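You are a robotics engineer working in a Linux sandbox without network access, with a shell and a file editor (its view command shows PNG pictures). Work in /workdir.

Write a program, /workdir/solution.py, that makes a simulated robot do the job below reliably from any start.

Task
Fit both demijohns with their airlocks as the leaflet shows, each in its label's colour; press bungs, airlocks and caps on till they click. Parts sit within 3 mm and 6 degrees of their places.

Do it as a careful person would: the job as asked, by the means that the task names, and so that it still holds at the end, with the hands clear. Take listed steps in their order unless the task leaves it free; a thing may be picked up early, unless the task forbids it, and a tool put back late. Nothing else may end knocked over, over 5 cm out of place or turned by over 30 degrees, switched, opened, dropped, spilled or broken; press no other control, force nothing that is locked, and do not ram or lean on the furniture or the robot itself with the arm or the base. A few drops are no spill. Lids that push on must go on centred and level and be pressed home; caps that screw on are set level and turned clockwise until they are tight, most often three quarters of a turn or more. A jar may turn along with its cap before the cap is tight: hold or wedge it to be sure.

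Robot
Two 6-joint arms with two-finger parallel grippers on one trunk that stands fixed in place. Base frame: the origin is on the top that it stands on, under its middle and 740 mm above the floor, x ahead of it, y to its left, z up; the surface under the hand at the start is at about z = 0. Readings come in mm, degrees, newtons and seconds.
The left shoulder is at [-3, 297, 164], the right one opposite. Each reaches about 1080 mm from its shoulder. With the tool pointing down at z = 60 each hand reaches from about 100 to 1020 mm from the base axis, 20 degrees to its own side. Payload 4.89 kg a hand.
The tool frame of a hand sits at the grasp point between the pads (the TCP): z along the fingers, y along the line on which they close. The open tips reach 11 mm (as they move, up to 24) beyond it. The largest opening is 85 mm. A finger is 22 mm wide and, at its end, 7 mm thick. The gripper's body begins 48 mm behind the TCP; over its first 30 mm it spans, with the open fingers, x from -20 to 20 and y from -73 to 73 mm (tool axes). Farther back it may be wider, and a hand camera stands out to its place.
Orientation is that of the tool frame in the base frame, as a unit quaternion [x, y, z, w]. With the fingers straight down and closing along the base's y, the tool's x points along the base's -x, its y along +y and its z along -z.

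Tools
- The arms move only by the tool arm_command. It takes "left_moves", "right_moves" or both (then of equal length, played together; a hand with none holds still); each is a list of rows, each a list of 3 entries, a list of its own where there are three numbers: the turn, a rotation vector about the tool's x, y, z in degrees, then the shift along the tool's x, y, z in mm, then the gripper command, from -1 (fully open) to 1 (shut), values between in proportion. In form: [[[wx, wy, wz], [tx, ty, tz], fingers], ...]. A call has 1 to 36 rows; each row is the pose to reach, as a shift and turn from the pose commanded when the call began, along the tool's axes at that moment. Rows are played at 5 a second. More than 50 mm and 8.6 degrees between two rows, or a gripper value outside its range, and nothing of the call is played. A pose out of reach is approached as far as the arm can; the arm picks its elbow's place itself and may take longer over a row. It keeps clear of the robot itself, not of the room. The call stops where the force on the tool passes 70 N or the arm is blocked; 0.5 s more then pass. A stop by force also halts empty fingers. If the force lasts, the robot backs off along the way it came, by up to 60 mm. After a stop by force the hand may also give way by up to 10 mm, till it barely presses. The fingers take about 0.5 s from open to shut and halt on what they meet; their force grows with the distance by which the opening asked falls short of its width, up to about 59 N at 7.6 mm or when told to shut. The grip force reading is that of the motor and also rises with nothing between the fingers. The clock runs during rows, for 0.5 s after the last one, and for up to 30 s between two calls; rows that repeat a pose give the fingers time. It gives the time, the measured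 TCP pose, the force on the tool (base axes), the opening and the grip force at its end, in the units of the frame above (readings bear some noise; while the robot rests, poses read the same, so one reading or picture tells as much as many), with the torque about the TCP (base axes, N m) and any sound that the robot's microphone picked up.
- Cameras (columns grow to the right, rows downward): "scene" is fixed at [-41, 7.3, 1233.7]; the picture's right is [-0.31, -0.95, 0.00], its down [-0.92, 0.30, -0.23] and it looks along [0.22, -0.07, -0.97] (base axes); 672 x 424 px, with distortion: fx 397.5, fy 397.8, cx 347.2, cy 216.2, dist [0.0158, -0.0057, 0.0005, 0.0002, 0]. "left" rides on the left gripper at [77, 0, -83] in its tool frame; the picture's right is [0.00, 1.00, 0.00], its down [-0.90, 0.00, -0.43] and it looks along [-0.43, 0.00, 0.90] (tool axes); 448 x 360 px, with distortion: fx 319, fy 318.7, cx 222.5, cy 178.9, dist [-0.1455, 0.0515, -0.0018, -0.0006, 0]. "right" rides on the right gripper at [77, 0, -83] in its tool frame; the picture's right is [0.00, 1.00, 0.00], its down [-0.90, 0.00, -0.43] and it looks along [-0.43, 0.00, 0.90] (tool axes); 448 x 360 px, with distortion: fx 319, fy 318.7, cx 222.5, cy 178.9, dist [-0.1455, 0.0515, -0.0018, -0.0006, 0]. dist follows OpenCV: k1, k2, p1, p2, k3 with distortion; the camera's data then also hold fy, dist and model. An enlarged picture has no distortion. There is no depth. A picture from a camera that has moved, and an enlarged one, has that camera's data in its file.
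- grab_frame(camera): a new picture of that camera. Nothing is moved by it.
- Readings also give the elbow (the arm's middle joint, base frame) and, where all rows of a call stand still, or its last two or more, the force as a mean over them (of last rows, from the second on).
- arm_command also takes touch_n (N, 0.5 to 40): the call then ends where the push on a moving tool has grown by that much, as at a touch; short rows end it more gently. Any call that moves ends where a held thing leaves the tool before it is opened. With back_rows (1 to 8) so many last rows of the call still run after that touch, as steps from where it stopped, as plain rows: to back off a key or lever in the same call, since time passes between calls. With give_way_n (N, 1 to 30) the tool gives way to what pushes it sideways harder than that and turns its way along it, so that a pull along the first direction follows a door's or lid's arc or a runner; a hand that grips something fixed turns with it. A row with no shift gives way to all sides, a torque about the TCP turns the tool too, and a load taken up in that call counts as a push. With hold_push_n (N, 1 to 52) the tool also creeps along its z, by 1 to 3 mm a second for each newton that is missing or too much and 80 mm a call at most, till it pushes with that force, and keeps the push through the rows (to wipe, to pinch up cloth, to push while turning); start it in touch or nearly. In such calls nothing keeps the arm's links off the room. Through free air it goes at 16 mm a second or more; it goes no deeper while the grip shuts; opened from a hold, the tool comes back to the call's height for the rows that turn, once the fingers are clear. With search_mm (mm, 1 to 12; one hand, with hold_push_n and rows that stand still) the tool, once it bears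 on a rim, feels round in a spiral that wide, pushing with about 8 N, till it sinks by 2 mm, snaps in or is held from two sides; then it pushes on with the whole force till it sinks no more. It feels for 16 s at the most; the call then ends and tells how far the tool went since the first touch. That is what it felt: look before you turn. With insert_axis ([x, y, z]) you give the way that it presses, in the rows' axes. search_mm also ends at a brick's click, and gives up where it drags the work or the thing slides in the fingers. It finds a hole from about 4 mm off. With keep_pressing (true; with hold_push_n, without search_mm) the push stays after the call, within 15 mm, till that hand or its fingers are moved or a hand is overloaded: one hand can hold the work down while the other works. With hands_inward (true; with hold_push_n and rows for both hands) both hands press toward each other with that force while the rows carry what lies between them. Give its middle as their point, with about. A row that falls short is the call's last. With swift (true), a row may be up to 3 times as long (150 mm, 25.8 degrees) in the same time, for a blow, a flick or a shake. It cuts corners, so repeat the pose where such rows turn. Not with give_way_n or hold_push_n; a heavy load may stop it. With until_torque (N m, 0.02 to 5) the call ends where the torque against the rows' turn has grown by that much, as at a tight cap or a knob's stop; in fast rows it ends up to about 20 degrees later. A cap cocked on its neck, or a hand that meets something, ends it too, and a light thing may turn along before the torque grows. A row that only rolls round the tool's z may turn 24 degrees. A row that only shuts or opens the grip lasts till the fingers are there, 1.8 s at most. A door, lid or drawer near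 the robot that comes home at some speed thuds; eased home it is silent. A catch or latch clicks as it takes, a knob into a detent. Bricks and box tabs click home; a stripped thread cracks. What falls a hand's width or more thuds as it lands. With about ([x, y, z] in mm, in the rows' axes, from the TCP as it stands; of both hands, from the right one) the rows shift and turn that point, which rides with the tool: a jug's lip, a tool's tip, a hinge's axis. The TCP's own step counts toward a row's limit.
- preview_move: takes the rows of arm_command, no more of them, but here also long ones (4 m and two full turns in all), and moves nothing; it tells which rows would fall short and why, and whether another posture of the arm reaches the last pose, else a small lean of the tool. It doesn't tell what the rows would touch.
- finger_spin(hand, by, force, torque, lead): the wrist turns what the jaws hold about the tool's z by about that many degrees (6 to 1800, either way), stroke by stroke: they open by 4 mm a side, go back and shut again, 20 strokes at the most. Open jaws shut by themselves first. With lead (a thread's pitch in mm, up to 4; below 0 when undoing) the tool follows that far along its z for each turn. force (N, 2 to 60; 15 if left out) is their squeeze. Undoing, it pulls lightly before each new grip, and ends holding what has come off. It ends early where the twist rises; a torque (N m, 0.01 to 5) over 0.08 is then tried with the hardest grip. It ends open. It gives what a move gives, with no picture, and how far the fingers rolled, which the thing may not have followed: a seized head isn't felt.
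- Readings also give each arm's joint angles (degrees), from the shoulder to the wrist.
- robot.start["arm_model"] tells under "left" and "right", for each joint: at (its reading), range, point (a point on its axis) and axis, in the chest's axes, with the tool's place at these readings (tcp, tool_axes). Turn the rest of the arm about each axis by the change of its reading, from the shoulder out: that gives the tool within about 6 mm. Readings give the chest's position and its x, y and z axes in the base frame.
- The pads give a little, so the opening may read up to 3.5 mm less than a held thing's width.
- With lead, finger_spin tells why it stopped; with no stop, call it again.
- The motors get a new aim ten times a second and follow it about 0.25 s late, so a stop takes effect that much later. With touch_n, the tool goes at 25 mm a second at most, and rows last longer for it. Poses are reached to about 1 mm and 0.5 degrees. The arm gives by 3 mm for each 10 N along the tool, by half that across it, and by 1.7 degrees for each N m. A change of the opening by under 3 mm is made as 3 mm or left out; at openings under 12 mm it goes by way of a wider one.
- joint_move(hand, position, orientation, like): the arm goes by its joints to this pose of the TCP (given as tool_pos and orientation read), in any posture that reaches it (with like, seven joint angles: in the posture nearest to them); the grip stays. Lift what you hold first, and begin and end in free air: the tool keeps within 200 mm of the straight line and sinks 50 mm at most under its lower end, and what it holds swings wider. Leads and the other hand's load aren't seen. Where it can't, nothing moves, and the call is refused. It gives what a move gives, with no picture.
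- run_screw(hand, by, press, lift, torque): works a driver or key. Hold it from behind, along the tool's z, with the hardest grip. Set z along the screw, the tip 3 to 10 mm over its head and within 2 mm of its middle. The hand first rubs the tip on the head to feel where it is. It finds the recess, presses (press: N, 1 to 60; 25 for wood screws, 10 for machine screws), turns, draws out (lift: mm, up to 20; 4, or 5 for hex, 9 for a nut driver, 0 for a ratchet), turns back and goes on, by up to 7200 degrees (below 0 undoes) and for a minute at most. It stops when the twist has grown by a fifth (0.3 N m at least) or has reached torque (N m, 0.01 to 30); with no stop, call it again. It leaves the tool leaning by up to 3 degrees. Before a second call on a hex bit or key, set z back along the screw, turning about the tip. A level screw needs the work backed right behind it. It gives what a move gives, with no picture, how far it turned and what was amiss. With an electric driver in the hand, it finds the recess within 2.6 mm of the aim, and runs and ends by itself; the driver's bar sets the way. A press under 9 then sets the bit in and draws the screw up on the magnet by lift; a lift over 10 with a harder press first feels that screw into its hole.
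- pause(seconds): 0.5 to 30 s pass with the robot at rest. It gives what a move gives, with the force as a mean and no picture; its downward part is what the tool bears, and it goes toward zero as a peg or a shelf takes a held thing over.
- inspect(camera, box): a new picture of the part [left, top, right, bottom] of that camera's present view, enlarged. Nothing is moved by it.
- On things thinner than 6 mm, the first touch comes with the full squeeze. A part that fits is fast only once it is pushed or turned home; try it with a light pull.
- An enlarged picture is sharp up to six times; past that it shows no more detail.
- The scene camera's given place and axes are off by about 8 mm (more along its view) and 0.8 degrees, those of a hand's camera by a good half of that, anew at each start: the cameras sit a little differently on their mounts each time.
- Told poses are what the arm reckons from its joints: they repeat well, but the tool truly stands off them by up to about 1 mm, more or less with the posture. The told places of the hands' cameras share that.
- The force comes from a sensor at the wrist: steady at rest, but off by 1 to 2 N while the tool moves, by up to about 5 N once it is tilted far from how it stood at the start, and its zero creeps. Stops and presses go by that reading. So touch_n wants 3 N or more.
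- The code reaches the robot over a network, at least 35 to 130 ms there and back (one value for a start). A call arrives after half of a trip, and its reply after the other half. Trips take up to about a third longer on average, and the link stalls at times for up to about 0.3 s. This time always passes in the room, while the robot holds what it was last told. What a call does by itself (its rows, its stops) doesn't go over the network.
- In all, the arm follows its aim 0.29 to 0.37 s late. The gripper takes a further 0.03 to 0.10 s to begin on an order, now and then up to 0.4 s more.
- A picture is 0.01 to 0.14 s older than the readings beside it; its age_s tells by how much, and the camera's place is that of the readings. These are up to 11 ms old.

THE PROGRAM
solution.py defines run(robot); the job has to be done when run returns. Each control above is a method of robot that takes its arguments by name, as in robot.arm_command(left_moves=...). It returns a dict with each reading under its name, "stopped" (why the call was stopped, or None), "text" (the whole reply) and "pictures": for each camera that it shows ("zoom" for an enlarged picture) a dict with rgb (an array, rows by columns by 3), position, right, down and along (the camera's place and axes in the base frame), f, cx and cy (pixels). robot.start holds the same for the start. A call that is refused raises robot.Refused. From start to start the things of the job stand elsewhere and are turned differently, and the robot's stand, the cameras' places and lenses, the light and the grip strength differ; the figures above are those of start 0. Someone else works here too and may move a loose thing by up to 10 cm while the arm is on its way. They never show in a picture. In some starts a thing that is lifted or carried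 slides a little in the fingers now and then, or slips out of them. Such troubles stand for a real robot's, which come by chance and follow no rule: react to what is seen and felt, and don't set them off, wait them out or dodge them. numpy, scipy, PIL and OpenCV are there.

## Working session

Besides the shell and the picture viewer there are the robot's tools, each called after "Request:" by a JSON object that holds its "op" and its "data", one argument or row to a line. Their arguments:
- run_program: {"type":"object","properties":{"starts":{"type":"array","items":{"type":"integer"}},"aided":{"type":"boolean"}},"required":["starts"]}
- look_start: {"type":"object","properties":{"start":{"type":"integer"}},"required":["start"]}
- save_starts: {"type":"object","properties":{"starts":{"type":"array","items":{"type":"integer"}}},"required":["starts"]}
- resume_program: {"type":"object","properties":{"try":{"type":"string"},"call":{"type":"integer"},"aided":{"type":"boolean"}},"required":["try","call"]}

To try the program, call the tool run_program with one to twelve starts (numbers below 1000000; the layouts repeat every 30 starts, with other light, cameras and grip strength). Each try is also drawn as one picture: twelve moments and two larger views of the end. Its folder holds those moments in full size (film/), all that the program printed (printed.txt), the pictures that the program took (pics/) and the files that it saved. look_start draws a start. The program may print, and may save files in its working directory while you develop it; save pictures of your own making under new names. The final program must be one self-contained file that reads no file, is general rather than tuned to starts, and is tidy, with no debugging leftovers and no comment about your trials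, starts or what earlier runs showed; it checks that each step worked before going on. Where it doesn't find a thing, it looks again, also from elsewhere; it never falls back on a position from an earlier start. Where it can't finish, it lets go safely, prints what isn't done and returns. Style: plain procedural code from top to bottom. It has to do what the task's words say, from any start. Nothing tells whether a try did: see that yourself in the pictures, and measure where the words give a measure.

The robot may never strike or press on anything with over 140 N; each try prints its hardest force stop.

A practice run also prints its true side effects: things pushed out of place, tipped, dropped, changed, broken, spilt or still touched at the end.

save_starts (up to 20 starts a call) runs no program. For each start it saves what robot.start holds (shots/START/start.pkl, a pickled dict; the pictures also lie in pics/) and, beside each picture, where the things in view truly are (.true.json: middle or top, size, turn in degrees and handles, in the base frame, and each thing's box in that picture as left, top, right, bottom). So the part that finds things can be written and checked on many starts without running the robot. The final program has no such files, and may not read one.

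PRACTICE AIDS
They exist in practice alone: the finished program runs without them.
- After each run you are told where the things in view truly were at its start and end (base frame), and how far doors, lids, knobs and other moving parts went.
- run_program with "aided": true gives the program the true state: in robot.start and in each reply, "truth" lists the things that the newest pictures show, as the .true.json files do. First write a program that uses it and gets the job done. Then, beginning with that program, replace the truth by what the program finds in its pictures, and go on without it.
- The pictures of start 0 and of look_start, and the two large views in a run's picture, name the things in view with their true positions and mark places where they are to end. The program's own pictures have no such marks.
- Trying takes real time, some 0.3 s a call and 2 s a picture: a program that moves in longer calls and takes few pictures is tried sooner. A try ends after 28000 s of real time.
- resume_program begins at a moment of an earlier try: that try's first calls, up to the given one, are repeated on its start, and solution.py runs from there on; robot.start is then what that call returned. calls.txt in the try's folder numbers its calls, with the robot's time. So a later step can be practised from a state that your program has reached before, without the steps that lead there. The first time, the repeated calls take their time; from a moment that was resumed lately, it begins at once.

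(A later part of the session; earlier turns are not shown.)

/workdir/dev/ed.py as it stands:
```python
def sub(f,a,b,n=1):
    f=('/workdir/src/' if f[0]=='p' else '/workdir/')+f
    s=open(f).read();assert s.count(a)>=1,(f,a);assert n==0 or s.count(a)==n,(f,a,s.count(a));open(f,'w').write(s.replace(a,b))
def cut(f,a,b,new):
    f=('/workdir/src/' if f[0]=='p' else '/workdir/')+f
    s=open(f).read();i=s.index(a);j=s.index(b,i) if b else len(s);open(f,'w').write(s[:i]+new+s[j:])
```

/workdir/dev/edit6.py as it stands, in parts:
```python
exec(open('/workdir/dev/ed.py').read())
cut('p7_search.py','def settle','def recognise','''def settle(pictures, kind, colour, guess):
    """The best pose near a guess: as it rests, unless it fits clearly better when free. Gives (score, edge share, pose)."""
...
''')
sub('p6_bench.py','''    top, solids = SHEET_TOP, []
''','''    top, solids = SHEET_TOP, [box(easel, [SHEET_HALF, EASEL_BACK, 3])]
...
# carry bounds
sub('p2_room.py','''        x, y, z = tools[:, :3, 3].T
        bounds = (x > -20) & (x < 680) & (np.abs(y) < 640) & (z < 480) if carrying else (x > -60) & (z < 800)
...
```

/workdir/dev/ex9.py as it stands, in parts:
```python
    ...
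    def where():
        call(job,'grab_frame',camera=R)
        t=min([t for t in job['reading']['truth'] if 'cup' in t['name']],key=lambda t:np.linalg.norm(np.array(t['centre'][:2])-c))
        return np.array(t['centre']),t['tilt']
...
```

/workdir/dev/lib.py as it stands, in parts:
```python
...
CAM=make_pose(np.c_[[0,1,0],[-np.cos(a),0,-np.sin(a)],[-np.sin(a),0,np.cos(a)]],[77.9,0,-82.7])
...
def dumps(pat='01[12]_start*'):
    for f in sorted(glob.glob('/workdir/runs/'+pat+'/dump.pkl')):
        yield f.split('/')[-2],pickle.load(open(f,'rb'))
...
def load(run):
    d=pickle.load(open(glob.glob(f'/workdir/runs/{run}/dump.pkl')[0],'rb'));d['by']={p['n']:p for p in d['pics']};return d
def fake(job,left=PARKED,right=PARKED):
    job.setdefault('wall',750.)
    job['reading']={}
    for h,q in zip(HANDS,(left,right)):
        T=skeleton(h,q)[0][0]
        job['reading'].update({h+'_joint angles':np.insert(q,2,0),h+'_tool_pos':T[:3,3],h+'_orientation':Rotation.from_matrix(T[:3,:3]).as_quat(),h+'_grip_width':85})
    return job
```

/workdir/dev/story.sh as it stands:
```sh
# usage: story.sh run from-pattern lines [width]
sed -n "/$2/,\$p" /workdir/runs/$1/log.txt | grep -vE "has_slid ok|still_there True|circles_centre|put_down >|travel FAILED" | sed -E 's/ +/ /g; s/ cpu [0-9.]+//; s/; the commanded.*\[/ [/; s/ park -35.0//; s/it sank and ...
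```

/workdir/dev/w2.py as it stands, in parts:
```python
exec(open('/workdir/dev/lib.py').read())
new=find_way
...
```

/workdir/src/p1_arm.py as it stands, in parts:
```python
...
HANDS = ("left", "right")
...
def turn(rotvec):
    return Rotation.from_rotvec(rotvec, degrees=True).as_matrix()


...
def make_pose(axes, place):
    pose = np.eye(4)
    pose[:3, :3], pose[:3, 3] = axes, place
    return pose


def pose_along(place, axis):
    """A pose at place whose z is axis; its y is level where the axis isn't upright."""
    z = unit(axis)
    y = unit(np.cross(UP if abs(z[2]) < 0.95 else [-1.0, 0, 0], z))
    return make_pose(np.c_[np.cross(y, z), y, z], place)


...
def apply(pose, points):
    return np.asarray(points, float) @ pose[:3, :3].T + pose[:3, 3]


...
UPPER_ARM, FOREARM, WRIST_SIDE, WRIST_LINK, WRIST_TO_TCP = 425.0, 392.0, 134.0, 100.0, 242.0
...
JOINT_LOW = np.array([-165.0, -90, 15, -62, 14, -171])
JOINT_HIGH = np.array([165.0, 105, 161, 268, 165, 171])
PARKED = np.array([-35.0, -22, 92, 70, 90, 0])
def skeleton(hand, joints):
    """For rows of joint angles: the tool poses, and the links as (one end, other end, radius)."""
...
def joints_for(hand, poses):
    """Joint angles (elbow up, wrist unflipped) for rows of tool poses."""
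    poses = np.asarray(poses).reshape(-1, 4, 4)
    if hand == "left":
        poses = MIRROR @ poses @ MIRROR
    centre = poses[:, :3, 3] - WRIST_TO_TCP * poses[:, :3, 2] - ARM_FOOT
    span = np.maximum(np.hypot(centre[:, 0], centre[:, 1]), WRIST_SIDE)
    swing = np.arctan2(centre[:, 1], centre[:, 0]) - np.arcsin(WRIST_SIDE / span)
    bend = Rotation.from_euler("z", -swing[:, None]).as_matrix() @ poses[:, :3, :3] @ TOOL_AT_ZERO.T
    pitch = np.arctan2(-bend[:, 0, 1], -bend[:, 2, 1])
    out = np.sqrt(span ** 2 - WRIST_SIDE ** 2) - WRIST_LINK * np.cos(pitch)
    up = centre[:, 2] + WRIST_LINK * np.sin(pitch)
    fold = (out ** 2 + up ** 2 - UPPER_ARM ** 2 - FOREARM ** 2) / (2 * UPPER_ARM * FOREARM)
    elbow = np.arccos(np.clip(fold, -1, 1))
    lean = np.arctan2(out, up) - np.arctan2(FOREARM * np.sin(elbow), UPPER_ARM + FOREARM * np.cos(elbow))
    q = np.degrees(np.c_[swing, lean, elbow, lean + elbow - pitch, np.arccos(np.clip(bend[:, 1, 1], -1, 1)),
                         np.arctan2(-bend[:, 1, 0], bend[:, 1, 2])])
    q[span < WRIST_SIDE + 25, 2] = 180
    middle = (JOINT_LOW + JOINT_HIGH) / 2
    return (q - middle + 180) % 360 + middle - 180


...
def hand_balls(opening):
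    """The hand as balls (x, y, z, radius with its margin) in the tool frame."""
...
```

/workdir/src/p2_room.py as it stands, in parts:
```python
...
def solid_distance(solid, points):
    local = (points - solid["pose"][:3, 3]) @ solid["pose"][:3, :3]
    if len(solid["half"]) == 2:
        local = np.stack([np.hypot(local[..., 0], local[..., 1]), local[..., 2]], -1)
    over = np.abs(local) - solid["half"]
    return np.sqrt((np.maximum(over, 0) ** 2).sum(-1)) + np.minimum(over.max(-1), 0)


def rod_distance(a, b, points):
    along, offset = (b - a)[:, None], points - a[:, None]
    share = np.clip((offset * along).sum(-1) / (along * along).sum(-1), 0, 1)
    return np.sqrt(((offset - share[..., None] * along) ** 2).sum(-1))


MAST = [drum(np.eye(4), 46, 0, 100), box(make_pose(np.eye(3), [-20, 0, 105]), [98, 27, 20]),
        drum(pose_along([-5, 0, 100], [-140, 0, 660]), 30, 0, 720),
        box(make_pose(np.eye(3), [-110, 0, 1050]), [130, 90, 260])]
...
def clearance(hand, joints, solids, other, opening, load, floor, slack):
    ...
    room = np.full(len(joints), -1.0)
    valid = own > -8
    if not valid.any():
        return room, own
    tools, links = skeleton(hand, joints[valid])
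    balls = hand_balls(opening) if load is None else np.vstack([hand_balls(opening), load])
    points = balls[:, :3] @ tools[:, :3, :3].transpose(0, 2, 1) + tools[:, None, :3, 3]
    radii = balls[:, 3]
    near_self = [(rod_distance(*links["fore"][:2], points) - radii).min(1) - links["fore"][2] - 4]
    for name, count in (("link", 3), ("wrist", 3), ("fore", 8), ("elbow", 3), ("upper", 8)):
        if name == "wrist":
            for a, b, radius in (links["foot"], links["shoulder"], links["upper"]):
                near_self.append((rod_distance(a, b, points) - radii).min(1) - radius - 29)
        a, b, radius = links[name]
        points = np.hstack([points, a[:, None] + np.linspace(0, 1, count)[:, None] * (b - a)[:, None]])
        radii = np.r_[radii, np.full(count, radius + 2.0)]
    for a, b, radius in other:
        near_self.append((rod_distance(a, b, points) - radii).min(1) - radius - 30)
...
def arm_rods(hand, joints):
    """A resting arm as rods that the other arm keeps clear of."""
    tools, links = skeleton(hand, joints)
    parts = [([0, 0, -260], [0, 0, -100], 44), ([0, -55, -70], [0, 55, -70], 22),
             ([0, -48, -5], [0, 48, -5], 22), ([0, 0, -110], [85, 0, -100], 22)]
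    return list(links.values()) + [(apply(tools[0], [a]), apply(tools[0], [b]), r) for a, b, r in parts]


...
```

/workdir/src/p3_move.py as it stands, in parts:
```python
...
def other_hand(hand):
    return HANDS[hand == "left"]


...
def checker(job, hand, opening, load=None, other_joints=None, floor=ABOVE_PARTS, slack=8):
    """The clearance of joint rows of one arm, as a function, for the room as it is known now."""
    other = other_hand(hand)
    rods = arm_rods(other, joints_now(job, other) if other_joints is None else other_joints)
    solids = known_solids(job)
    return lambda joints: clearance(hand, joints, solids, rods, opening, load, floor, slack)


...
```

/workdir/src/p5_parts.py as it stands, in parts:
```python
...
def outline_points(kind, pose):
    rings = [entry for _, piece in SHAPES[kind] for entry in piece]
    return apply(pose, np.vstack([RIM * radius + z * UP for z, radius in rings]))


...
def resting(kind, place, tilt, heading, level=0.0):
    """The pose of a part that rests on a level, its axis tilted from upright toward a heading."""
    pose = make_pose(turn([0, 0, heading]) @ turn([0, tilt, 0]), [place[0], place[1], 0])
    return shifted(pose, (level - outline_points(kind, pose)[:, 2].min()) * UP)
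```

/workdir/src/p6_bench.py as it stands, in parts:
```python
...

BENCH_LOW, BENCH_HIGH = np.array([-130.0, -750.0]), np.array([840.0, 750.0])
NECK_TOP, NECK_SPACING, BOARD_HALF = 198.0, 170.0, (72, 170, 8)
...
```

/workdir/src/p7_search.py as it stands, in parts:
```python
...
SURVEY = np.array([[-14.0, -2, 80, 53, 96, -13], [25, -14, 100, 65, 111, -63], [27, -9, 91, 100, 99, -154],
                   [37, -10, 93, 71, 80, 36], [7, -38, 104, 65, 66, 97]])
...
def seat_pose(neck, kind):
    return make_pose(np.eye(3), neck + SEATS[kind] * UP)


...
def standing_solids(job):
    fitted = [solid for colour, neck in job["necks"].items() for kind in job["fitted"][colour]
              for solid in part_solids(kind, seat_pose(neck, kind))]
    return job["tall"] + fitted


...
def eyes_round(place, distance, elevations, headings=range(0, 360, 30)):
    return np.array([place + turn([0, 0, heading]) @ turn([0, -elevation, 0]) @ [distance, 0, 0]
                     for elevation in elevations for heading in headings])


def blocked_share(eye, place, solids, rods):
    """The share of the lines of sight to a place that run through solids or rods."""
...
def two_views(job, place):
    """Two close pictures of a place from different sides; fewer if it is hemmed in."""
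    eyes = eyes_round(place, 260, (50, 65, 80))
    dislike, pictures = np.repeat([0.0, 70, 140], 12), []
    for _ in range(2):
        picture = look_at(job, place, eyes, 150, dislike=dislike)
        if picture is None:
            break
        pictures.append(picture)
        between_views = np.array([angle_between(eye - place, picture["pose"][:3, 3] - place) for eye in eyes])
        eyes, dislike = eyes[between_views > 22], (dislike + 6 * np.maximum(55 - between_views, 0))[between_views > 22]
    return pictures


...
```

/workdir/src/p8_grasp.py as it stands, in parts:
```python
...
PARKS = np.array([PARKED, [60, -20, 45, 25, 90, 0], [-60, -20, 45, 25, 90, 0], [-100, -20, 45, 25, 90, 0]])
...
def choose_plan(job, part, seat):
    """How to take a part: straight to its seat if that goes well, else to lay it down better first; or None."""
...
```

```bash
cd /workdir && cat > /tmp/e.py <<'E'
exec(open('/workdir/dev/ed.py').read())
sub('p1_arm.py','''    q[span < WRIST_SIDE + 25, 2] = 180
''','')
sub('p2_room.py','''    near_self = [(rod_distance(*links["fore"][:2], points) - radii).min(1) - links["fore"][2] - 4]
''','''    near_self = [(rod_distance(*links["fore"][:2], points) - radii).min(1) - links["fore"][2] - 4,
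                 np.linalg.norm((links["link"][1] - links["foot"][0])[:, :2], axis=1) - WRIST_SIDE - 20]
''')
E
python /tmp/e.py; cat > /tmp/t.py <<'E'
exec(open('/workdir/dev/lib.py').read())
d=load('034_start87');job=fake(d['job']);job['parts']=[]
print([ (s['pose'][:3,3],s['half']) for s in job['tall'][10:]])
def parts(hand,q,other=PARKED):
    q=np.atleast_2d(q);out={}
    tools,links=skeleton(hand,q);b=hand_balls(85);P=[(apply(tools[0],b[:,:3]),b[:,3],'hand')]
    for n,(a,c,r) in links.items(): P.append((np.linspace(a[0],c[0],10),np.full(10,r),n))
    for k,s in enumerate(MAST):
        m=min(((solid_distance(s,p)-r).min(),n) for p,r,n in P);out[f'mast{k}']=(round(m[0]),m[1])
    for k,(a,c,r) in enumerate(arm_rods(other_hand(hand),other)):
        m=min(((rod_distance(a,c,p[None])[0]-r-rr).min(),n) for p,rr,n in P[:1]+P[3:])
        if m[0]<120: out[f'other{k}']=(round(m[0]),m[1])
    return out
for q in ([120.6,37.2,92.8,126.1,154.3,-81.1],[121.7,42.4,86.6,125.4,155.4,-86.2],[120.,36.2,99.5,148.9,145.7,-110.2],[120.6,39.7,99.3,163.6,150.1,-139.1]):
    print(q,skeleton('right',q)[0][0][:3,3],checker(job,'right',85)(np.array(q)),parts('right',np.array(q)))
place=np.array([796.6,88.1,18]);eyes=eyes_round(place,260,(50,65,80));rolls=[make_pose(turn([0,0,r]),[0,0,0]) for r in range(0,360,30)]
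for wall in (750,797,815):
  job['wall']=wall
  for hand in HANDS:
    J=joints_for(hand,[pose_along(e,place-e)@r@np.linalg.inv(CAM) for e in eyes for r in rolls])
    room,own=checker(job,hand,85,other_joints=PARKED,floor=60)(J)
    bl=np.repeat([blocked_share(e,place,standing_solids(job)+job['low']+MAST,arm_rods(other_hand(hand),PARKED)) for e in eyes],12)
    print(wall,hand,((own>8)).sum(),((room>20)&(own>8)).sum(),((room>20)&(own>8)&(bl<.55)).sum(),np.sort(room[own>8])[-5:])
E
python /tmp/t.py; grep -h "FAR" runs/02[2-9]*/log.txt runs/03*/log.txt | wc -l; grep -l "FAR" runs/02[2-9]*/log.txt runs/03*/log.txt
```

```text
[(array([596., 288.,   0.]), array([210.,  96.,   3.])), (array([568.02, 288.98, 132.5 ]), array([218.  ,  10.  , 156.93])), (array([663.96, 285.63, 132.5 ]), array([218.  ,  10.  , 143.43])), (array([316.,  32.,  40.]), array([22., 30., 40.]))]
[120.6, 37.2, 92.8, 126.1, 154.3, -81.1] [-198.46  182.16  139.05] (array([33.79]), array([21.4])) {'mast0': (174, 'hand'), 'mast1': (106, 'hand'), 'mast2': (43, 'fore'), 'mast3': (251, 'elbow')}
[121.7, 42.4, 86.6, 125.4, 155.4, -86.2] [-226.59  207.76  124.33] (array([39.53]), array([18.51])) {'mast0': (204, 'wrist'), 'mast1': (129, 'wrist'), 'mast2': (50, 'fore'), 'mast3': (267, 'elbow')}
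[120.0, 36.2, 99.5, 148.9, 145.7, -110.2] [-209.56  178.72  116.47] (array([32.77]), array([23.76])) {'mast0': (152, 'wrist'), 'mast1': (82, 'wrist'), 'mast2': (43, 'fore'), 'mast3': (248, 'elbow')}
[120.6, 39.7, 99.3, 163.6, 150.1, -139.1] [-215.72  195.1   127.09] (array([40.33]), array([17.53])) {'mast0': (139, 'wrist'), 'mast1': (63, 'wrist'), 'mast2': (50, 'fore'), 'mast3': (257, 'elbow')}
750 left 252 0 0 [-21.55 -16.13 -14.23 -10.38 -10.07]
750 right 161 0 0 [-16.23 -11.71   0.2    4.11  15.03]
797 left 252 0 0 [ 3.    7.09  7.15 13.71 19.14]
797 right 161 2 2 [18.34 18.65 19.14 20.04 24.03]
815 left 252 2 2 [10.22 13.71 18.07 21.26 25.15]
815 right 161 5 5 [20.04 21.26 24.03 25.15 32.38]
19
runs/026_start15/log.txt
runs/027_start24/log.txt
runs/028_start23/log.txt
runs/028_start24/log.txt
runs/029_start64/log.txt
runs/034_start87/log.txt
```

```bash
cd /workdir && grep -B3 -A2 "FAR" runs/026_start15/log.txt runs/027_start24/log.txt runs/028_start2[34]/log.txt runs/029_start64/log.txt | sed -E 's/ +/ /g; s/runs.//; s/.log.txt//; s/the arm would meet the robot.s body/BODY/' | grep -E "FAR|FAILED|recognise|choose" | cut -c1-150 | head -30
cat > /tmp/e.py <<'E'
exec(open('/workdir/dev/ed.py').read())
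sub('p1_arm.py','JOINT_HIGH = np.array([165.0, 105,','JOINT_HIGH = np.array([110.0, 105,')
sub('p6_bench.py','np.array([-130.0, -750.0])','np.array([-70.0, -750.0])')
sub('p7_search.py','''    eyes = eyes_round(place, 260, (50, 65, 80))
    dislike, pictures = np.repeat([0.0, 70, 140], 12), []
''','''    eyes = np.vstack([eyes_round(place, 260, (50, 65, 80)), eyes_round(place, 380, (35, 55))])
    dislike, pictures = np.repeat([0.0, 70, 140, 350, 300], 12), []
''')
E
python /tmp/e.py; cat > /tmp/t.py <<'E'
exec(open('/workdir/dev/lib.py').read())
d=load('034_start87');job=fake(d['job']);job['parts']=[];job['failed']=[]
place=np.array([796.6,88.1,18]);eyes=eyes_round(place,380,(35,55));rolls=[make_pose(turn([0,0,r]),[0,0,0]) for r in range(0,360,30)]
for wall in (750,):
  job['wall']=wall
  for hand in HANDS:
    J=joints_for(hand,[pose_along(e,place-e)@r@np.linalg.inv(CAM) for e in eyes for r in rolls])
    room,own=checker(job,hand,85,other_joints=PARKED,floor=60)(J)
    bl=np.repeat([blocked_share(e,place,standing_solids(job)+job['low']+MAST,arm_rods(other_hand(hand),PARKED)) for e in eyes],12)
    ok=(room>20)&(own>8)&(bl<.55)
    print(wall,hand,((own>8)).sum(),((room>20)&(own>8)).sum(),ok.sum(),eyes[np.unique(np.flatnonzero(ok)//12)])
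for hd in (16,196,90,50):
    part=dict(kind='airlock',colour='red',pose=resting('airlock',np.array([792.,83,0]),90,hd))
    job['wall']=outline_points('airlock',part['pose'])[:,0].max();t=time.process_time()
    r=choose_plan(job,part,seat_pose(job['necks']['red'],'airlock'))
    print(hd,job['wall'],r and (r['hand'],r['rule']['width'],r['cost'],r['direct'],r['tool'][:3,2]),time.process_time()-t)
E
python /tmp/t.py
```

```text
026_start15-[ 613.0] choose_plan NONE #253 cpu 5.1
026_start15-[ 632.1] recognise green airlock [ 749.9 -147.3 17.9] tilt 90 hd 93 m [98. 90.] err [ 2.9 -1.3 -0.1] Ttilt 90 #261 cpu 1.0
026_start15-[ 632.1] choose_plan NONE #261 cpu 5.1
026_start15:[ 651.2] !! FAR 268 ["n: row 11 (row 11: BODY; short by 4.0 mm and 6.0 degrees)"]
026_start15:[ 652.3] !! FAR 269 ["n: row 2 (row 2: BODY; short by 4.0 mm and 6.0 degrees)"]
026_start15:[ 653.5] !! FAR 270 ["n: row 2 (row 2: BODY; short by 4.0 mm and 6.0 degrees)"]
026_start15-[ 653.5] travel FAILED left [ 49.9 62.1 44.9 117.6 146.2 -144.9] from [ 49.7 60.4 48.9 121.3 146. -133.3] #270 cpu 0.0
026_start15-[ 656.8] recognise green airlock [ 749.4 -147.2 18.2] tilt 90 hd 92 m [97. 81.] err [ 2.4 -1.2 0.2] Ttilt 90 #272 cpu 0.7
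027_start24-[ 518.2] travel FAILED right [ 11.9 -5.7 136.1 147.8 114.6 53.1] from [ -4.5 10.4 109. 149.5 87.5 -4.8] #222 cpu 1.4
027_start24:[ 550.9] !! FAR 232 ["an: row 8 (row 8: BODY; short by 9.0 mm and 1.0 degrees)"]
027_start24:[ 552.0] !! FAR 233 ["an: row 2 (row 2: BODY; short by 5.0 mm and 1.0 degrees)"]
027_start24:[ 553.1] !! FAR 234 ["an: row 2 (row 2: BODY; short by 5.0 mm and 1.0 degrees)"]
027_start24-[ 553.1] travel FAILED right [ 24.6 35. 97.2 135.1 146.5 -135.3] from [ 24.3 33.8 97.4 134.8 145.3 -135.5] #234 cpu 0.0
027_start24-[ 562.3] recognise green bung [ 699.1 -324. 15.1] tilt 0 hd 0 m [95. 94.] err [-0.9 -0. 0.1] Ttilt 0 #238 cpu 0.5
028_start23-[ 111.3] recognise red cap [ 1.3 -193.1 6. ] tilt 0 hd 0 m [90. 93.] err [ 0.3 -0.1 0. ] Ttilt 0 #47 cpu 1.1
028_start23:[ 117.1] !! FAR 48 ["an: row 11 (row 11: BODY; short by 4.0 mm and 1.0 degrees)"]
028_start23-[ 128.3] recognise green bung [ 49.8 197.8 15.1] tilt 0 hd 0 m [94. 92.] err [-0.2 -1.2 0.1] Ttilt 0 #52 cpu 0.7
028_start23-[ 137.2] recognise None cup [358.7 208. 18. ] tilt 0 hd 0 m [ 95. 113.] err [-0.3 -1. 0. ] Ttilt 0 #56 cpu 0.8
028_start23-[ 249.9] recognise red cap [ 1.7 -193.5 6. ] tilt 0 hd 0 m [90. 93.] err [ 0.7 -0.5 0. ] Ttilt 0 #106 cpu 0.8
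028_start23:[ 255.2] !! FAR 107 ["an: row 11 (row 11: BODY; short by 5.0 mm and 1.0 degrees)"]
028_start23-[ 268.7] recognise red cap [383.5 459.4 19.9] tilt 25 hd -58 m [90. 91.] err [382.5 652.4 13.9] Ttilt 0 #111 cpu 0.8
028_start24-[ 72.0] recognise green cap [136.8 -12.7 6. ] tilt 0 hd 0 m [87. 86.] err [-1.2 0.3 0. ] Ttilt 0 #31 cpu 0.9
028_start24-[ 83.3] recognise green airlock [ 285.2 -171.9 18.2] tilt 90 hd 176 m [ 85. 101.] err [-0.8 -0.9 0.2] Ttilt 90 #35 cpu 1.4
028_start24:[ 88.4] !! FAR 36 ["an: row 13 (row 13: BODY; short by 7.0 mm and 1.0 degrees)"]
028_start24:[ 89.5] !! FAR 37 ["an: row 2 (row 2: BODY; short by 4.0 mm and 0.0 degrees)"]
028_start24:[ 90.5] !! FAR 38 ["an: row 2 (row 2: BODY; short by 4.0 mm and 1.0 degrees)"]
028_start24-[ 90.5] travel FAILED right [ 30.7 2.5 143.2 139.3 146.3 -124.2] from [ 31.6 1.6 143.3 138.5 145.9 -124.3] #38 cpu 0.1
028_start24-[ 96.6] recognise red cap [ 402.6 -427.7 6. ] tilt 0 hd 0 m [94. 94.] err [-1.4 0.3 0. ] Ttilt 0 #42 cpu 0.9
029_start64-[ 358.0] choose_plan right w10 cost 48.3 direct False grip [10.5 0. 48.5] pitch 150.0 open 15 lean 61 park -35.0 #156 cpu 4.2
029_start64:[ 370.4] !! FAR 159 ["an: row 20 (row 20: BODY; short by 6.0 mm and 2.0 degrees)"]
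750 left 118 14 12 [[ 527.03  -67.54  235.96]
 [ 640.96 -181.47  235.96]
 [ 607.84  -20.88  329.28]
 [ 687.62 -100.66  329.28]]
750 right 97 15 13 [[ 527.03  -67.54  235.96]
 [ 640.96 -181.47  235.96]
 [ 607.84  -20.88  329.28]
 [ 687.62 -100.66  329.28]]
16 834.4506785463004 ('right', 10, np.float64(12.067453925867225), False, array([ 0.42,  0.35, -0.84])) 2.717754739
196 830.536628093699 ('right', 36, np.float64(17.86935086107867), True, array([ 0.42,  0.35, -0.84])) 0.799600807
90 810.2 ('right', 10, np.float64(43.99860451367387), False, array([ 0.61,  0.5 , -0.61])) 2.540914966
50 830.8575167539167 ('right', 10, np.float64(11.44704866822308), False, array([ 0.31,  0.66, -0.68])) 3.031916004
```

```bash
cd /workdir && cat > /tmp/t.py <<'E'
exec(open('/workdir/dev/lib.py').read())
Q=[[120.6,37.2,92.8,126.1,154.3,-81.1],[120.,36.2,99.5,148.9,145.7,-110.2],[49.7,60.4,48.9,121.3,146,-133.3],[24.3,33.8,97.4,134.8,145.3,-135.5],[31.6,1.6,143.3,138.5,145.9,-124.3]]
G=[[121.7,42.4,86.6,125.4,155.4,-86.2],[120.6,39.7,99.3,163.6,150.1,-139.1],[49.9,62.1,44.9,117.6,146.2,-144.9],[24.6,35,97.2,135.1,146.5,-135.3],[30.7,2.5,143.2,139.3,146.3,-124.2]]
b=hand_balls(85)
def f(q):
    tools,links=skeleton('right',np.array(q));P=apply(tools[0],b[:,:3])[None];out=[]
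    for n in ('fore','wrist'):
        g=(rod_distance(*links[n][:2],P)[0]-b[:,3]-links[n][2]);g[-4]=999 if n=='wrist' else g[-4];k=np.argmin(g);out.append((n,round(g[k]),b[k,:3].round().tolist()))
    cam=rod_distance(*links['fore'][:2],P)[0][-3]-25-42
    return out,round(cam)
for q,g in zip(Q,G): print(q,f(q),'| goal',f(g)[0][0][1],f(g)[1])
# poses that were reached without complaint
R=[]
for name,d in dumps('03[04]_start*'):
    for p in d['pics']:
        q=p['joints'][HANDS.index(p['hand'])]
        if q[4]>135: R.append((f(q)[0][0][1],f(q)[1],*q[3:]))
print(np.array(sorted(set(R)))[:14])
E
python /tmp/t.py
```

```text
[120.6, 37.2, 92.8, 126.1, 154.3, -81.1] ([('fore', 28, [0.0, 56.0, -80.0]), ('wrist', 12, [0.0, 0.0, -242.0])], 29) | goal 23 36
[120.0, 36.2, 99.5, 148.9, 145.7, -110.2] ([('fore', 28, [0.0, 56.0, -80.0]), ('wrist', 12, [0.0, 0.0, -242.0])], 68) | goal 22 100
[49.7, 60.4, 48.9, 121.3, 146, -133.3] ([('fore', 25, [0.0, 56.0, -80.0]), ('wrist', 12, [0.0, 0.0, -242.0])], 96) | goal 29 108
[24.3, 33.8, 97.4, 134.8, 145.3, -135.5] ([('fore', 27, [0.0, 56.0, -80.0]), ('wrist', 12, [0.0, 0.0, -242.0])], 98) | goal 25 98
[31.6, 1.6, 143.3, 138.5, 145.9, -124.3] ([('fore', 25, [0.0, 56.0, -80.0]), ('wrist', 12, [0.0, 0.0, -242.0])], 85) | goal 24 85
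[[  17.    17.   122.7  135.8  -17.1]
 [  21.    21.   101.   138.2   -8.4]
 [  23.    23.   120.8  135.5  -11.9]
 [  30.    44.   193.5  149.    26.6]
 [  31.    35.   243.3  136.1   -0.1]
 [  36.    59.   112.7  142.9 -103. ]]
```

```bash
cd /workdir && cat > /tmp/e.py <<'E'
exec(open('/workdir/dev/ed.py').read())
sub('p1_arm.py','JOINT_HIGH = np.array([110.0, 105,','JOINT_HIGH = np.array([165.0, 105,')
sub('p2_room.py','''    near_self = [(rod_distance(*links["fore"][:2], points) - radii).min(1) - links["fore"][2] - 4,
''','''    margins = np.where(balls[:, 0] > 50, 4, 29)
    near_self = [(rod_distance(*links["fore"][:2], points) - radii - margins).min(1) - links["fore"][2],
''')
E
python /tmp/e.py; python - <<'E'
exec(open('/workdir/dev/lib.py').read())
d=load('034_start87');job=fake(d['job']);job['parts']=[]
Q=[[120.6,37.2,92.8,126.1,154.3,-81.1],[24.3,33.8,97.4,134.8,145.3,-135.5],[31.6,1.6,143.3,138.5,145.9,-124.3],[16.7,-53.1,103.3,61.1,53.4,1.9],PARKED]+list(SURVEY)+list(PARKS)
print(checker(job,'right',85)(np.array(Q))[1], joints_for('right',skeleton('right',np.array(Q[3]))[0]))
E
sh dev/mk.sh tail.py
```

```text
[-0.78 -2.26 -4.31 -7.39 46.64 46.64 40.34 34.   45.18 40.3  46.64 26.08 26.08 26.08] [[ 16.7 -53.1 103.3  61.1  53.4   1.9]]
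1883 solution.py
```

Request:
{"op": "run_program", "data": {
  "starts": [86,87,84,116,117,146,147,90,91,92],
  "aided": true
}}

```text
start 86: the program ran to its end; ended at 698 s after 303 calls; force stops 0; side effects: none; picture: runs/035_start86/film.png
truly, at the start (base frame, mm): bubble cup middle [313.0, 360.0, 18.0], turned -34.0 degrees; bubble cup middle [421.0, 165.0, 18.0], turned -28.0 degrees; red bung middle [422.0, 476.0, 15.0], turned 63.0 degrees; red airlock middle [493.0, -74.0, 18.0], turned 152.0 degrees; red airlock cap middle [113.0, -221.0, 6.0], turned -66.0 degrees; green bung middle [423.0, 251.0, 15.0], turned -114.0 degrees; green airlock middle [114.0, 10.0, 18.0], turned -113.0 degrees; green airlock cap middle [162.0, -357.0, 6.0], turned -125.0 degrees; airlock leaflet middle [625.0, 417.0, 133.0], turned -105.0 degrees; airlock block middle [310.0, -230.0, 14.0], turned -90.0 degrees; bung block middle [310.0, 290.0, 10.0], turned -90.0 degrees
truly, at the end (base frame, mm): bubble cup middle [320.0, -55.0, 241.0], turned -106.0 degrees; bubble cup middle [320.0, 115.0, 241.0], turned -42.0 degrees; red bung middle [320.0, 115.0, 197.0], turned 4.0 degrees; red airlock middle [320.0, 115.0, 229.0], turned -25.0 degrees; red airlock cap middle [320.0, 115.0, 266.0], turned -48.0 degrees; green bung middle [320.0, -55.0, 197.0], turned -47.0 degrees; green airlock middle [320.0, -55.0, 229.0], turned 179.0 degrees; green airlock cap middle [320.0, -55.0, 266.0], turned 165.0 degrees; airlock leaflet middle [625.0, 417.0, 133.0], turned -105.0 degrees
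Both demijohns are fitted.
calls 303 pics 93 cpu 59 clock 698.2

start 87: the program ran to its end; ended at 587 s after 253 calls; force stops 0; side effects: none; picture: runs/035_start87/film.png
truly, at the start (base frame, mm): bubble cup middle [448.0, 366.0, 18.0], turned -15.0 degrees; bubble cup middle [447.0, 123.0, 18.0], turned -67.0 degrees; red bung middle [221.0, 122.0, 15.0], turned 108.0 degrees; red airlock middle [436.0, -226.0, 18.0], turned -131.0 degrees; red airlock cap middle [301.0, -393.0, 6.0], turned 170.0 degrees; green bung middle [469.0, 26.0, 15.0], turned -89.0 degrees; green airlock middle [157.0, -54.0, 18.0], turned -5.0 degrees; green airlock cap middle [60.0, -191.0, 6.0], turned 116.0 degrees; airlock leaflet middle [601.0, 289.0, 133.0], turned -92.0 degrees; bung block middle [310.0, 290.0, 10.0], turned -90.0 degrees; airlock block middle [310.0, -230.0, 14.0], turned -90.0 degrees
truly, at the end (base frame, mm): bubble cup middle [320.0, -55.0, 241.0], turned -70.0 degrees; bubble cup middle [320.0, 115.0, 241.0], turned -44.0 degrees; red bung middle [320.0, 115.0, 197.0], turned 94.0 degrees; red airlock middle [320.0, 115.0, 229.0], turned -122.0 degrees; red airlock cap middle [320.0, 115.0, 266.0], turned 123.0 degrees; green bung middle [320.0, -55.0, 197.0], turned -98.0 degrees; green airlock middle [320.0, -55.0, 229.0], turned -58.0 degrees; green airlock cap middle [320.0, -55.0, 266.0], turned 97.0 degrees
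Both demijohns are fitted.
calls 253 pics 71 cpu 44 clock 587.4

start 84: the program ran to its end; ended at 751 s after 305 calls; force stops 0; side effects: none; picture: runs/035_start84/film.png
truly, at the start (base frame, mm): bubble cup middle [215.0, 160.0, 18.0], turned -64.0 degrees; bubble cup middle [308.0, 449.0, 18.0], turned 38.0 degrees; red bung middle [474.0, 302.0, 15.0], turned 163.0 degrees; red airlock middle [165.0, -307.0, 18.0], turned -20.0 degrees; red airlock cap middle [404.0, -428.0, 6.0], turned -18.0 degrees; green bung middle [233.0, 395.0, 15.0], turned 92.0 degrees; green airlock middle [286.0, -171.0, 18.0], turned 175.0 degrees; green airlock cap middle [138.0, -13.0, 6.0], turned 144.0 degrees; airlock leaflet middle [643.0, 405.0, 133.0], turned -86.0 degrees; airlock block middle [310.0, -230.0, 14.0], turned -90.0 degrees; bung block middle [310.0, 290.0, 10.0], turned -90.0 degrees
truly, at the end (base frame, mm): bubble cup middle [320.0, 115.0, 241.0], turned -64.0 degrees; bubble cup middle [320.0, -55.0, 241.0], turned -39.0 degrees; red bung middle [320.0, 115.0, 197.0], turned 160.0 degrees; red airlock middle [320.0, 115.0, 229.0], turned -127.0 degrees; red airlock cap middle [320.0, 115.0, 266.0], turned 117.0 degrees; green bung middle [320.0, -55.0, 197.0], turned -128.0 degrees; green airlock middle [320.0, -55.0, 229.0], turned 160.0 degrees; green airlock cap middle [320.0, -55.0, 266.0], turned 123.0 degrees; airlock leaflet middle [643.0, 405.0, 133.0], turned -86.0 degrees
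Both demijohns are fitted.
calls 305 pics 96 cpu 75 clock 750.7

start 116: the program ran to its end; ended at 718 s after 296 calls; force stops 0; side effects: none; picture: runs/035_start116/film.png
truly, at the start (base frame, mm): bubble cup middle [313.0, 360.0, 18.0], turned -34.0 degrees; bubble cup middle [421.0, 165.0, 18.0], turned -28.0 degrees; red bung middle [422.0, 477.0, 15.0], turned 63.0 degrees; red airlock middle [493.0, -74.0, 18.0], turned 152.0 degrees; red airlock cap middle [113.0, -221.0, 6.0], turned -66.0 degrees; green bung middle [423.0, 251.0, 15.0], turned -114.0 degrees; green airlock middle [114.0, 10.0, 18.0], turned -113.0 degrees; green airlock cap middle [162.0, -357.0, 6.0], turned -125.0 degrees; airlock leaflet middle [625.0, 418.0, 133.0], turned -105.0 degrees
truly, at the end (base frame, mm): bubble cup middle [320.0, -54.0, 241.0], turned -78.0 degrees; bubble cup middle [320.0, 115.0, 241.0], turned -30.0 degrees; red bung middle [320.0, 115.0, 197.0], turned 1.0 degrees; red airlock middle [320.0, 115.0, 229.0], turned -50.0 degrees; red airlock cap middle [320.0, 115.0, 266.0], turned 68.0 degrees; green bung middle [320.0, -55.0, 197.0], turned -162.0 degrees; green airlock middle [320.0, -55.0, 229.0], turned -161.0 degrees; green airlock cap middle [320.0, -55.0, 266.0], turned 149.0 degrees; airlock leaflet middle [625.0, 418.0, 133.0], turned -105.0 degrees
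Both demijohns are fitted.
calls 296 pics 89 cpu 52 clock 717.9

start 117: the program ran to its end; ended at 579 s after 260 calls; force stops 0; side effects: none; picture: runs/035_start117/film.png
truly, at the start (base frame, mm): bubble cup middle [448.0, 366.0, 18.0], turned -15.0 degrees; bubble cup middle [447.0, 124.0, 18.0], turned -67.0 degrees; red bung middle [221.0, 122.0, 15.0], turned 108.0 degrees; red airlock middle [436.0, -226.0, 18.0], turned -131.0 degrees; red airlock cap middle [301.0, -393.0, 6.0], turned 170.0 degrees; green bung middle [469.0, 26.0, 15.0], turned -89.0 degrees; green airlock middle [157.0, -54.0, 18.0], turned -5.0 degrees; airlock leaflet middle [600.0, 289.0, 133.0], turned -92.0 degrees; bung block middle [310.0, 290.0, 10.0], turned -90.0 degrees; airlock block middle [310.0, -230.0, 14.0], turned -90.0 degrees
truly, at the end (base frame, mm): bubble cup middle [320.0, -54.0, 241.0], turned -58.0 degrees; bubble cup middle [320.0, 116.0, 241.0], turned -59.0 degrees; red bung middle [320.0, 115.0, 197.0], turned 118.0 degrees; red airlock middle [320.0, 115.0, 229.0], turned -119.0 degrees; red airlock cap middle [320.0, 115.0, 266.0], turned -117.0 degrees; green bung middle [320.0, -55.0, 197.0], turned -89.0 degrees; green airlock middle [320.0, -55.0, 229.0], turned -57.0 degrees; green airlock cap middle [320.0, -55.0, 266.0], turned 101.0 degrees
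Both demijohns are fitted.
calls 260 pics 76 cpu 46 clock 579.3

start 146: the program ran to its end; ended at 974 s after 386 calls; force stops 0; side effects: none; picture: runs/035_start146/film.png
truly, at the start (base frame, mm): bubble cup middle [313.0, 360.0, 18.0], turned -34.0 degrees; bubble cup middle [421.0, 165.0, 18.0], turned -28.0 degrees; red bung middle [422.0, 476.0, 15.0], turned 63.0 degrees; red airlock middle [493.0, -74.0, 18.0], turned 152.0 degrees; red airlock cap middle [113.0, -221.0, 6.0], turned -66.0 degrees; green bung middle [423.0, 251.0, 15.0], turned -114.0 degrees; green airlock middle [114.0, 10.0, 18.0], turned -113.0 degrees; green airlock cap middle [162.0, -357.0, 6.0], turned -125.0 degrees; airlock leaflet middle [625.0, 417.0, 133.0], turned -105.0 degrees; bung block middle [310.0, 290.0, 10.0], turned -90.0 degrees
truly, at the end (base frame, mm): bubble cup middle [320.0, -54.0, 241.0], turned -90.0 degrees; bubble cup middle [321.0, 116.0, 241.0], turned -43.0 degrees; red bung middle [320.0, 115.0, 197.0], turned 4.0 degrees; red airlock middle [320.0, 115.0, 229.0], turned -34.0 degrees; red airlock cap middle [320.0, 115.0, 266.0], turned 106.0 degrees; green bung middle [320.0, -55.0, 197.0], turned -153.0 degrees; green airlock middle [320.0, -55.0, 229.0], turned 11.0 degrees; green airlock cap middle [320.0, -55.0, 266.0], turned 148.0 degrees; airlock leaflet middle [625.0, 417.0, 133.0], turned -105.0 degrees
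Both demijohns are fitted.
calls 386 pics 124 cpu 122 clock 973.8

start 147: the program ran to its end; ended at 586 s after 249 calls; force stops 0; side effects: none; picture: runs/035_start147/film.png
truly, at the start (base frame, mm): bubble cup middle [448.0, 366.0, 18.0], turned -15.0 degrees; bubble cup middle [447.0, 123.0, 18.0], turned -67.0 degrees; red bung middle [221.0, 122.0, 15.0], turned 108.0 degrees; red airlock middle [436.0, -226.0, 18.0], turned -131.0 degrees; green bung middle [469.0, 26.0, 15.0], turned -89.0 degrees; green airlock middle [157.0, -54.0, 18.0], turned -5.0 degrees; green airlock cap middle [60.0, -191.0, 6.0], turned 116.0 degrees; airlock leaflet middle [601.0, 289.0, 133.0], turned -92.0 degrees; airlock block middle [310.0, -230.0, 14.0], turned -90.0 degrees
truly, at the end (base frame, mm): bubble cup middle [319.0, -55.0, 241.0], turned -76.0 degrees; bubble cup middle [321.0, 115.0, 241.0], turned -54.0 degrees; red bung middle [320.0, 115.0, 197.0], turned 100.0 degrees; red airlock middle [320.0, 115.0, 229.0], turned -115.0 degrees; red airlock cap middle [320.0, 115.0, 266.0], turned 125.0 degrees; green bung middle [320.0, -55.0, 197.0], turned -102.0 degrees; green airlock middle [320.0, -55.0, 229.0], turned -59.0 degrees; green airlock cap middle [320.0, -55.0, 266.0], turned -174.0 degrees
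Both demijohns are fitted.
calls 249 pics 72 cpu 44 clock 586.4

start 90: the program ran to its end; ended at 593 s after 248 calls; force stops 0; side effects: none; picture: runs/035_start90/film.png
truly, at the start (base frame, mm): bubble cup middle [166.0, 84.0, 18.0], turned 65.0 degrees; bubble cup middle [158.0, 203.0, 18.0], turned -47.0 degrees; red bung middle [100.0, 147.0, 15.0], turned -97.0 degrees; red airlock middle [294.0, -396.0, 18.0], turned 118.0 degrees; red airlock cap middle [425.0, -277.0, 6.0], turned -5.0 degrees; green bung middle [281.0, 457.0, 15.0], turned 180.0 degrees; green airlock middle [218.0, -431.0, 18.0], turned 13.0 degrees; green airlock cap middle [452.0, -361.0, 6.0], turned -17.0 degrees; airlock leaflet middle [620.0, 298.0, 133.0], turned -92.0 degrees
truly, at the end (base frame, mm): bubble cup middle [320.0, 116.0, 241.0], turned 79.0 degrees; bubble cup middle [319.0, -55.0, 241.0], turned 37.0 degrees; red bung middle [320.0, 115.0, 197.0], turned -80.0 degrees; red airlock middle [320.0, 115.0, 229.0], turned -131.0 degrees; red airlock cap middle [320.0, 115.0, 266.0], turned 9.0 degrees; green bung middle [320.0, -55.0, 197.0], turned -179.0 degrees; green airlock middle [320.0, -55.0, 229.0], turned -137.0 degrees; green airlock cap middle [320.0, -55.0, 266.0], turned 33.0 degrees
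Both demijohns are fitted.
calls 248 pics 72 cpu 43 clock 593.1

start 91: the program ran to its end; ended at 658 s after 282 calls; force stops 0; side effects: none; picture: runs/035_start91/film.png
truly, at the start (base frame, mm): bubble cup middle [216.0, 82.0, 18.0], turned 16.0 degrees; bubble cup middle [227.0, -29.0, 18.0], turned 83.0 degrees; red bung middle [426.0, 292.0, 15.0], turned -123.0 degrees; red airlock middle [307.0, -411.0, 18.0], turned 153.0 degrees; red airlock cap middle [207.0, -178.0, 6.0], turned -140.0 degrees; green bung middle [422.0, 190.0, 15.0], turned -153.0 degrees; green airlock middle [398.0, -244.0, 39.0], turned -117.0 degrees; green airlock cap middle [108.0, -197.0, 6.0], turned -58.0 degrees; airlock block middle [310.0, -330.0, 14.0], turned -90.0 degrees; airlock leaflet middle [621.0, 203.0, 133.0], turned -96.0 degrees; bung block middle [310.0, 190.0, 10.0], turned -90.0 degrees
truly, at the end (base frame, mm): bubble cup middle [320.0, -155.0, 241.0], turned 15.0 degrees; bubble cup middle [320.0, 15.0, 241.0], turned 71.0 degrees; red bung middle [320.0, 15.0, 197.0], turned -171.0 degrees; red airlock middle [320.0, 15.0, 229.0], turned -31.0 degrees; red airlock cap middle [320.0, 15.0, 266.0], turned -101.0 degrees; green bung middle [320.0, -155.0, 197.0], turned 163.0 degrees; green airlock middle [320.0, -155.0, 229.0], turned -105.0 degrees; green airlock cap middle [320.0, -155.0, 266.0], turned -93.0 degrees
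Both demijohns are fitted.
calls 282 pics 84 cpu 57 clock 657.9

start 92: the program ran to its end; ended at 692 s after 280 calls; force stops 0; side effects: none; picture: runs/035_start92/film.png
truly, at the start (base frame, mm): bubble cup middle [400.0, 374.0, 18.0], turned 106.0 degrees; red bung middle [326.0, 481.0, 15.0], turned -127.0 degrees; red airlock middle [358.0, -341.0, 18.0], turned -35.0 degrees; green bung middle [275.0, 215.0, 16.0], turned 113.0 degrees; green airlock middle [202.0, -83.0, 18.0], turned 143.0 degrees; airlock leaflet middle [618.0, 304.0, 133.0], turned -103.0 degrees; airlock block middle [310.0, -230.0, 14.0], turned -90.0 degrees
truly, at the end (base frame, mm): bubble cup middle [320.0, -55.0, 241.0], turned 151.0 degrees; bubble cup middle [320.0, 114.0, 241.0], turned 60.0 degrees; red bung middle [320.0, 115.0, 197.0], turned 163.0 degrees; red airlock middle [320.0, 115.0, 229.0], turned -123.0 degrees; red airlock cap middle [320.0, 115.0, 266.0], turned -20.0 degrees; green bung middle [320.0, -55.0, 197.0], turned 84.0 degrees; green airlock middle [320.0, -55.0, 229.0], turned -153.0 degrees; green airlock cap middle [320.0, -55.0, 266.0], turned 102.0 degrees
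Both demijohns are fitted.
calls 280 pics 84 cpu 48 clock 691.6
```

```bash
cd /workdir && cat > dev/odd.sh <<'E'
for d in /workdir/runs/$1_start*; do echo "== $(basename $d) snaps $(grep -c 'snap' $d/log.txt) $(head -1 $d/printed.txt | cut -c1-60)"; grep -E "FAILED|SHORT|NONE|NOT FOUND|STILL|FAR|SLID|force on|blocked|thud|FORCED|put_down done|press_home None|centre_cup None|note_loose|still_there False" $d/log.txt | sed 1d | grep -v "pick_up NONE" | sed -E 's/ +/ /g; s/\[ /[/g; s/ cpu [0-9.]+//; s/; the commanded.*\[/ [/; s/stopped in row//; s/the held thing left the tool/LEFT/' | cut -c1-${2:-110} | head -${3:-10}; done
E
sh dev/odd.sh 035; sed -E 's/ +/ /g; s/\[ /[/g; s/ cpu [0-9.]+//' runs/035_start146/log.txt | grep -E "choose_plan|recognise|fit ===" | sed 1,8d | cut -c1-140
```

```text
== 035_start116 snaps 6 Both demijohns are fitted.
[289.1] travel FAILED right [28.5 42.5 65.6 -8.9 34.5 157.2] from [23.2 18.2 91. 88.8 70. -82.3] #126
[421.4] put_down done #174
== 035_start117 snaps 6 Both demijohns are fitted.
[469.7] follow SHORT [0.3 0.4 5.5] [0.0, 0.0, 1.5] #205
[469.7] still_there False [301. -392.7 6. ] tilt 0 hd 0 m -1.00/1553 err [-12. -49.7 0. ] Ttilt 0 #206
== 035_start146 snaps 6 Both demijohns are fitted.
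[380.5] put_down done #156
[429.0] has_slid SLID gain 0.28 [24.3 -0. 27.2] pitch -50.2 w 35.3 tilt 10 err [5.8 0.6 0.2] Ttilt 8 #176
[569.6] still_there False [113.3 -221.7 6. ] tilt 0 hd 0 m -1.00/1343 err [-68.7 14.3 0. ] Ttilt 0 #235
[610.2] has_slid SLID gain 0.22 [-2.1 0. 22.7] pitch 1.5 w 40.9 tilt 13 err [0.5 0.4 2.2] Ttilt 4 #254
[677.0] has_slid SLID gain 0.18 [-12.1 -0. 19.8] pitch 95.3 w 41.2 tilt 50 err [1.4 -1.2 -3.4] Ttilt 1 #279
[740.0] set_on_seat STILL HELD #300
[740.0] has_slid SLID gain 0.20 [-7.2 0. 22.1] pitch 72.6 w 41.2 tilt 23 err [-2.3 1.5 0.5] Ttilt 36 #301
[749.5] !! call 304  2 (right hand): LEFT ['heard: thud']
[749.5] follow SHORT [8. -4.7 56.6] [-0.7, -1.7, 0.6] #304
[760.3] put_down done #308
== 035_start147 snaps 6 Both demijohns are fitted.
== 035_start84 snaps 6 Both demijohns are fitted.
[295.1] has_slid SLID gain 0.35 [7.1 -0. 38.8] pitch -19.6 w 35.7 tilt 80 err [1.1 0.2 0.6] Ttilt 79 #122
[346.9] follow SHORT [-0.1 0. 11.8] [-0.8, 1.4, -0.4] #143
[346.9] still_there False [284. -171.6 17.8] tilt 91 hd 176 m -0.06/468 err [4. -0.6 -0.2] Ttilt 90 #144
[392.1] follow SHORT [0.3 -0.1 12.1] [0.1, -0.1, 0.2] #157
[392.1] still_there False [279.2 -171.7 17.3] tilt 90 hd 166 m 0.46/1258 err [-1.8 -6.7 -0.7] Ttilt 90 #158
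[431.0] follow SHORT [0.5 1. 11.9] [0.1, 0.5, 1.6] #170
[463.8] still_there False [280.1 -165.7 17.7] tilt 91 hd 168 m -0.40/426 err [0.1 0.3 -0.3] Ttilt 90 #184
== 035_start86 snaps 6 Both demijohns are fitted.
[225.1] still_there False [424. 251.7 15.1] tilt 0 hd 0 m -1.00/1599 err [-51. 61.7 -2.9] Ttilt 61 #92
[402.5] put_down done #165
[587.8] !! call 249  6 (right hand): LEFT ['heard: thud']
[587.8] travel FAILED right [53.5 4.8 87.6 106.2 95.9 -157.2] from [49. -22.3 128.2 99. 97.2 -57.7] #249
== 035_start87 snaps 6 Both demijohns are fitted.
== 035_start90 snaps 6 Both demijohns are fitted.
== 035_start91 snaps 6 Both demijohns are fitted.
[524.2] !! call 216  5 (right hand): LEFT ['heard: thud']
[524.2] travel FAILED right [45.9 -7.7 99.9 106.6 94.1 15.3] from [49. -21.9 129. 119.4 96.3 71.5] #216
[594.5] still_there False [107.9 -195.9 6. ] tilt 0 hd 0 m -1.00/1588 err [39.9 -62.9 0. ] Ttilt 0 #250
== 035_start92 snaps 6 Both demijohns are fitted.
[431.4] still_there False [360.1 214.7 18. ] tilt 0 hd 0 m -0.93/488 err [-81.9 -24.3 0. ] Ttilt 0 #167
[528.9] note_loose_things spots 24 #210
[153.0] choose_plan left w42 cost 3.2 direct True grip [0. 0. 26.] pitch 0.0 open 62 lean 0 park -35.0 #59
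[211.3] fit === red bung True #87
[211.3] choose_plan left w42 cost 3.0 direct True grip [0. 0. 26.] pitch 0.0 open 62 lean 0 park -35.0 #87
[261.1] fit === green bung True #112
[261.1] choose_plan right w36 cost 12.6 direct True grip [27. 0. 8.] pitch -105.0 open 56 lean 15 park -35.0 #112
[339.0] fit === red airlock True #139
[339.0] choose_plan right w10 cost 1.3 direct False grip [31.5 0. 24.5] pitch 105.0 open 30 lean 15 park -35.0 #139
[393.6] recognise green airlock [479.3 -320.2 18.6] tilt 90 hd -150 m [66. 76.] err [0.3 -0.2 0.6] Ttilt 90 #164
[393.6] choose_plan left w36 cost 7.5 direct True grip [24. 0. 29.] pitch -60.0 open 56 lean 30 park -35.0 #164
[466.8] fit === green airlock True #192
[466.8] choose_plan left w21 cost 8.5 direct True grip [-6. 0. 35.] pitch 15.0 open 41 lean 15 park -35.0 #192
[512.4] fit === red cup True #211
[512.4] choose_plan left w21 cost 7.1 direct True grip [0. 0. 35.] pitch 0.0 open 41 lean 0 park -35.0 #211
[553.9] fit === green cup True #230
[553.9] choose_plan right w42 cost 9.2 direct True grip [3. 0. 20.] pitch -15.0 open 62 lean 15 park -35.0 #230
[585.3] recognise red cap [182.2 -236.4 6. ] tilt 0 hd 0 m [92. 88.] err [0.2 -0.4 0. ] Ttilt 0 #244
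[585.3] choose_plan right w42 cost 7.3 direct True grip [-3. 0. 20.] pitch 15.0 open 62 lean 15 park -35.0 #244
[654.3] fit === red cap True #269
[654.3] choose_plan right w42 cost 18.6 direct True grip [-7.5 0. 20. ] pitch 45.0 open 62 lean 45 park -35.0 #269
[774.5] recognise green cap [387.2 -334.2 6. ] tilt 0 hd 0 m [87. 87.] err [-0.8 0.8 0. ] Ttilt 180 #316
[774.5] choose_plan right w42 cost 20.6 direct False grip [-7.5 0. 20. ] pitch -120.0 open 62 lean 60 park -35.0 #316
[810.9] recognise green cap [388.2 -335.3 6. ] tilt 0 hd 0 m [92. 91.] err [0.2 -0.3 0. ] Ttilt 180 #326
[810.9] choose_plan right w42 cost 20.3 direct False grip [-7.5 0. 20. ] pitch -120.0 open 62 lean 60 park -35.0 #326
[847.8] recognise green cap [387.9 -334.3 6. ] tilt 0 hd 0 m [88. 90.] err [-0.1 0.7 0. ] Ttilt 180 #336
[847.8] choose_plan right w42 cost 20.3 direct False grip [-7.5 0. 20. ] pitch -120.0 open 62 lean 60 park -35.0 #336
[912.0] recognise green cap [480.3 -319.4 21. ] tilt 90 hd -148 m [81. 81.] err [0.3 -0.4 0. ] Ttilt 90 #359
[921.5] choose_plan right w42 cost 13.8 direct True grip [-4.5 0. 17. ] pitch 60.0 open 62 lean 30 park -35.0 #363
[970.1] fit === green cap True #385
```

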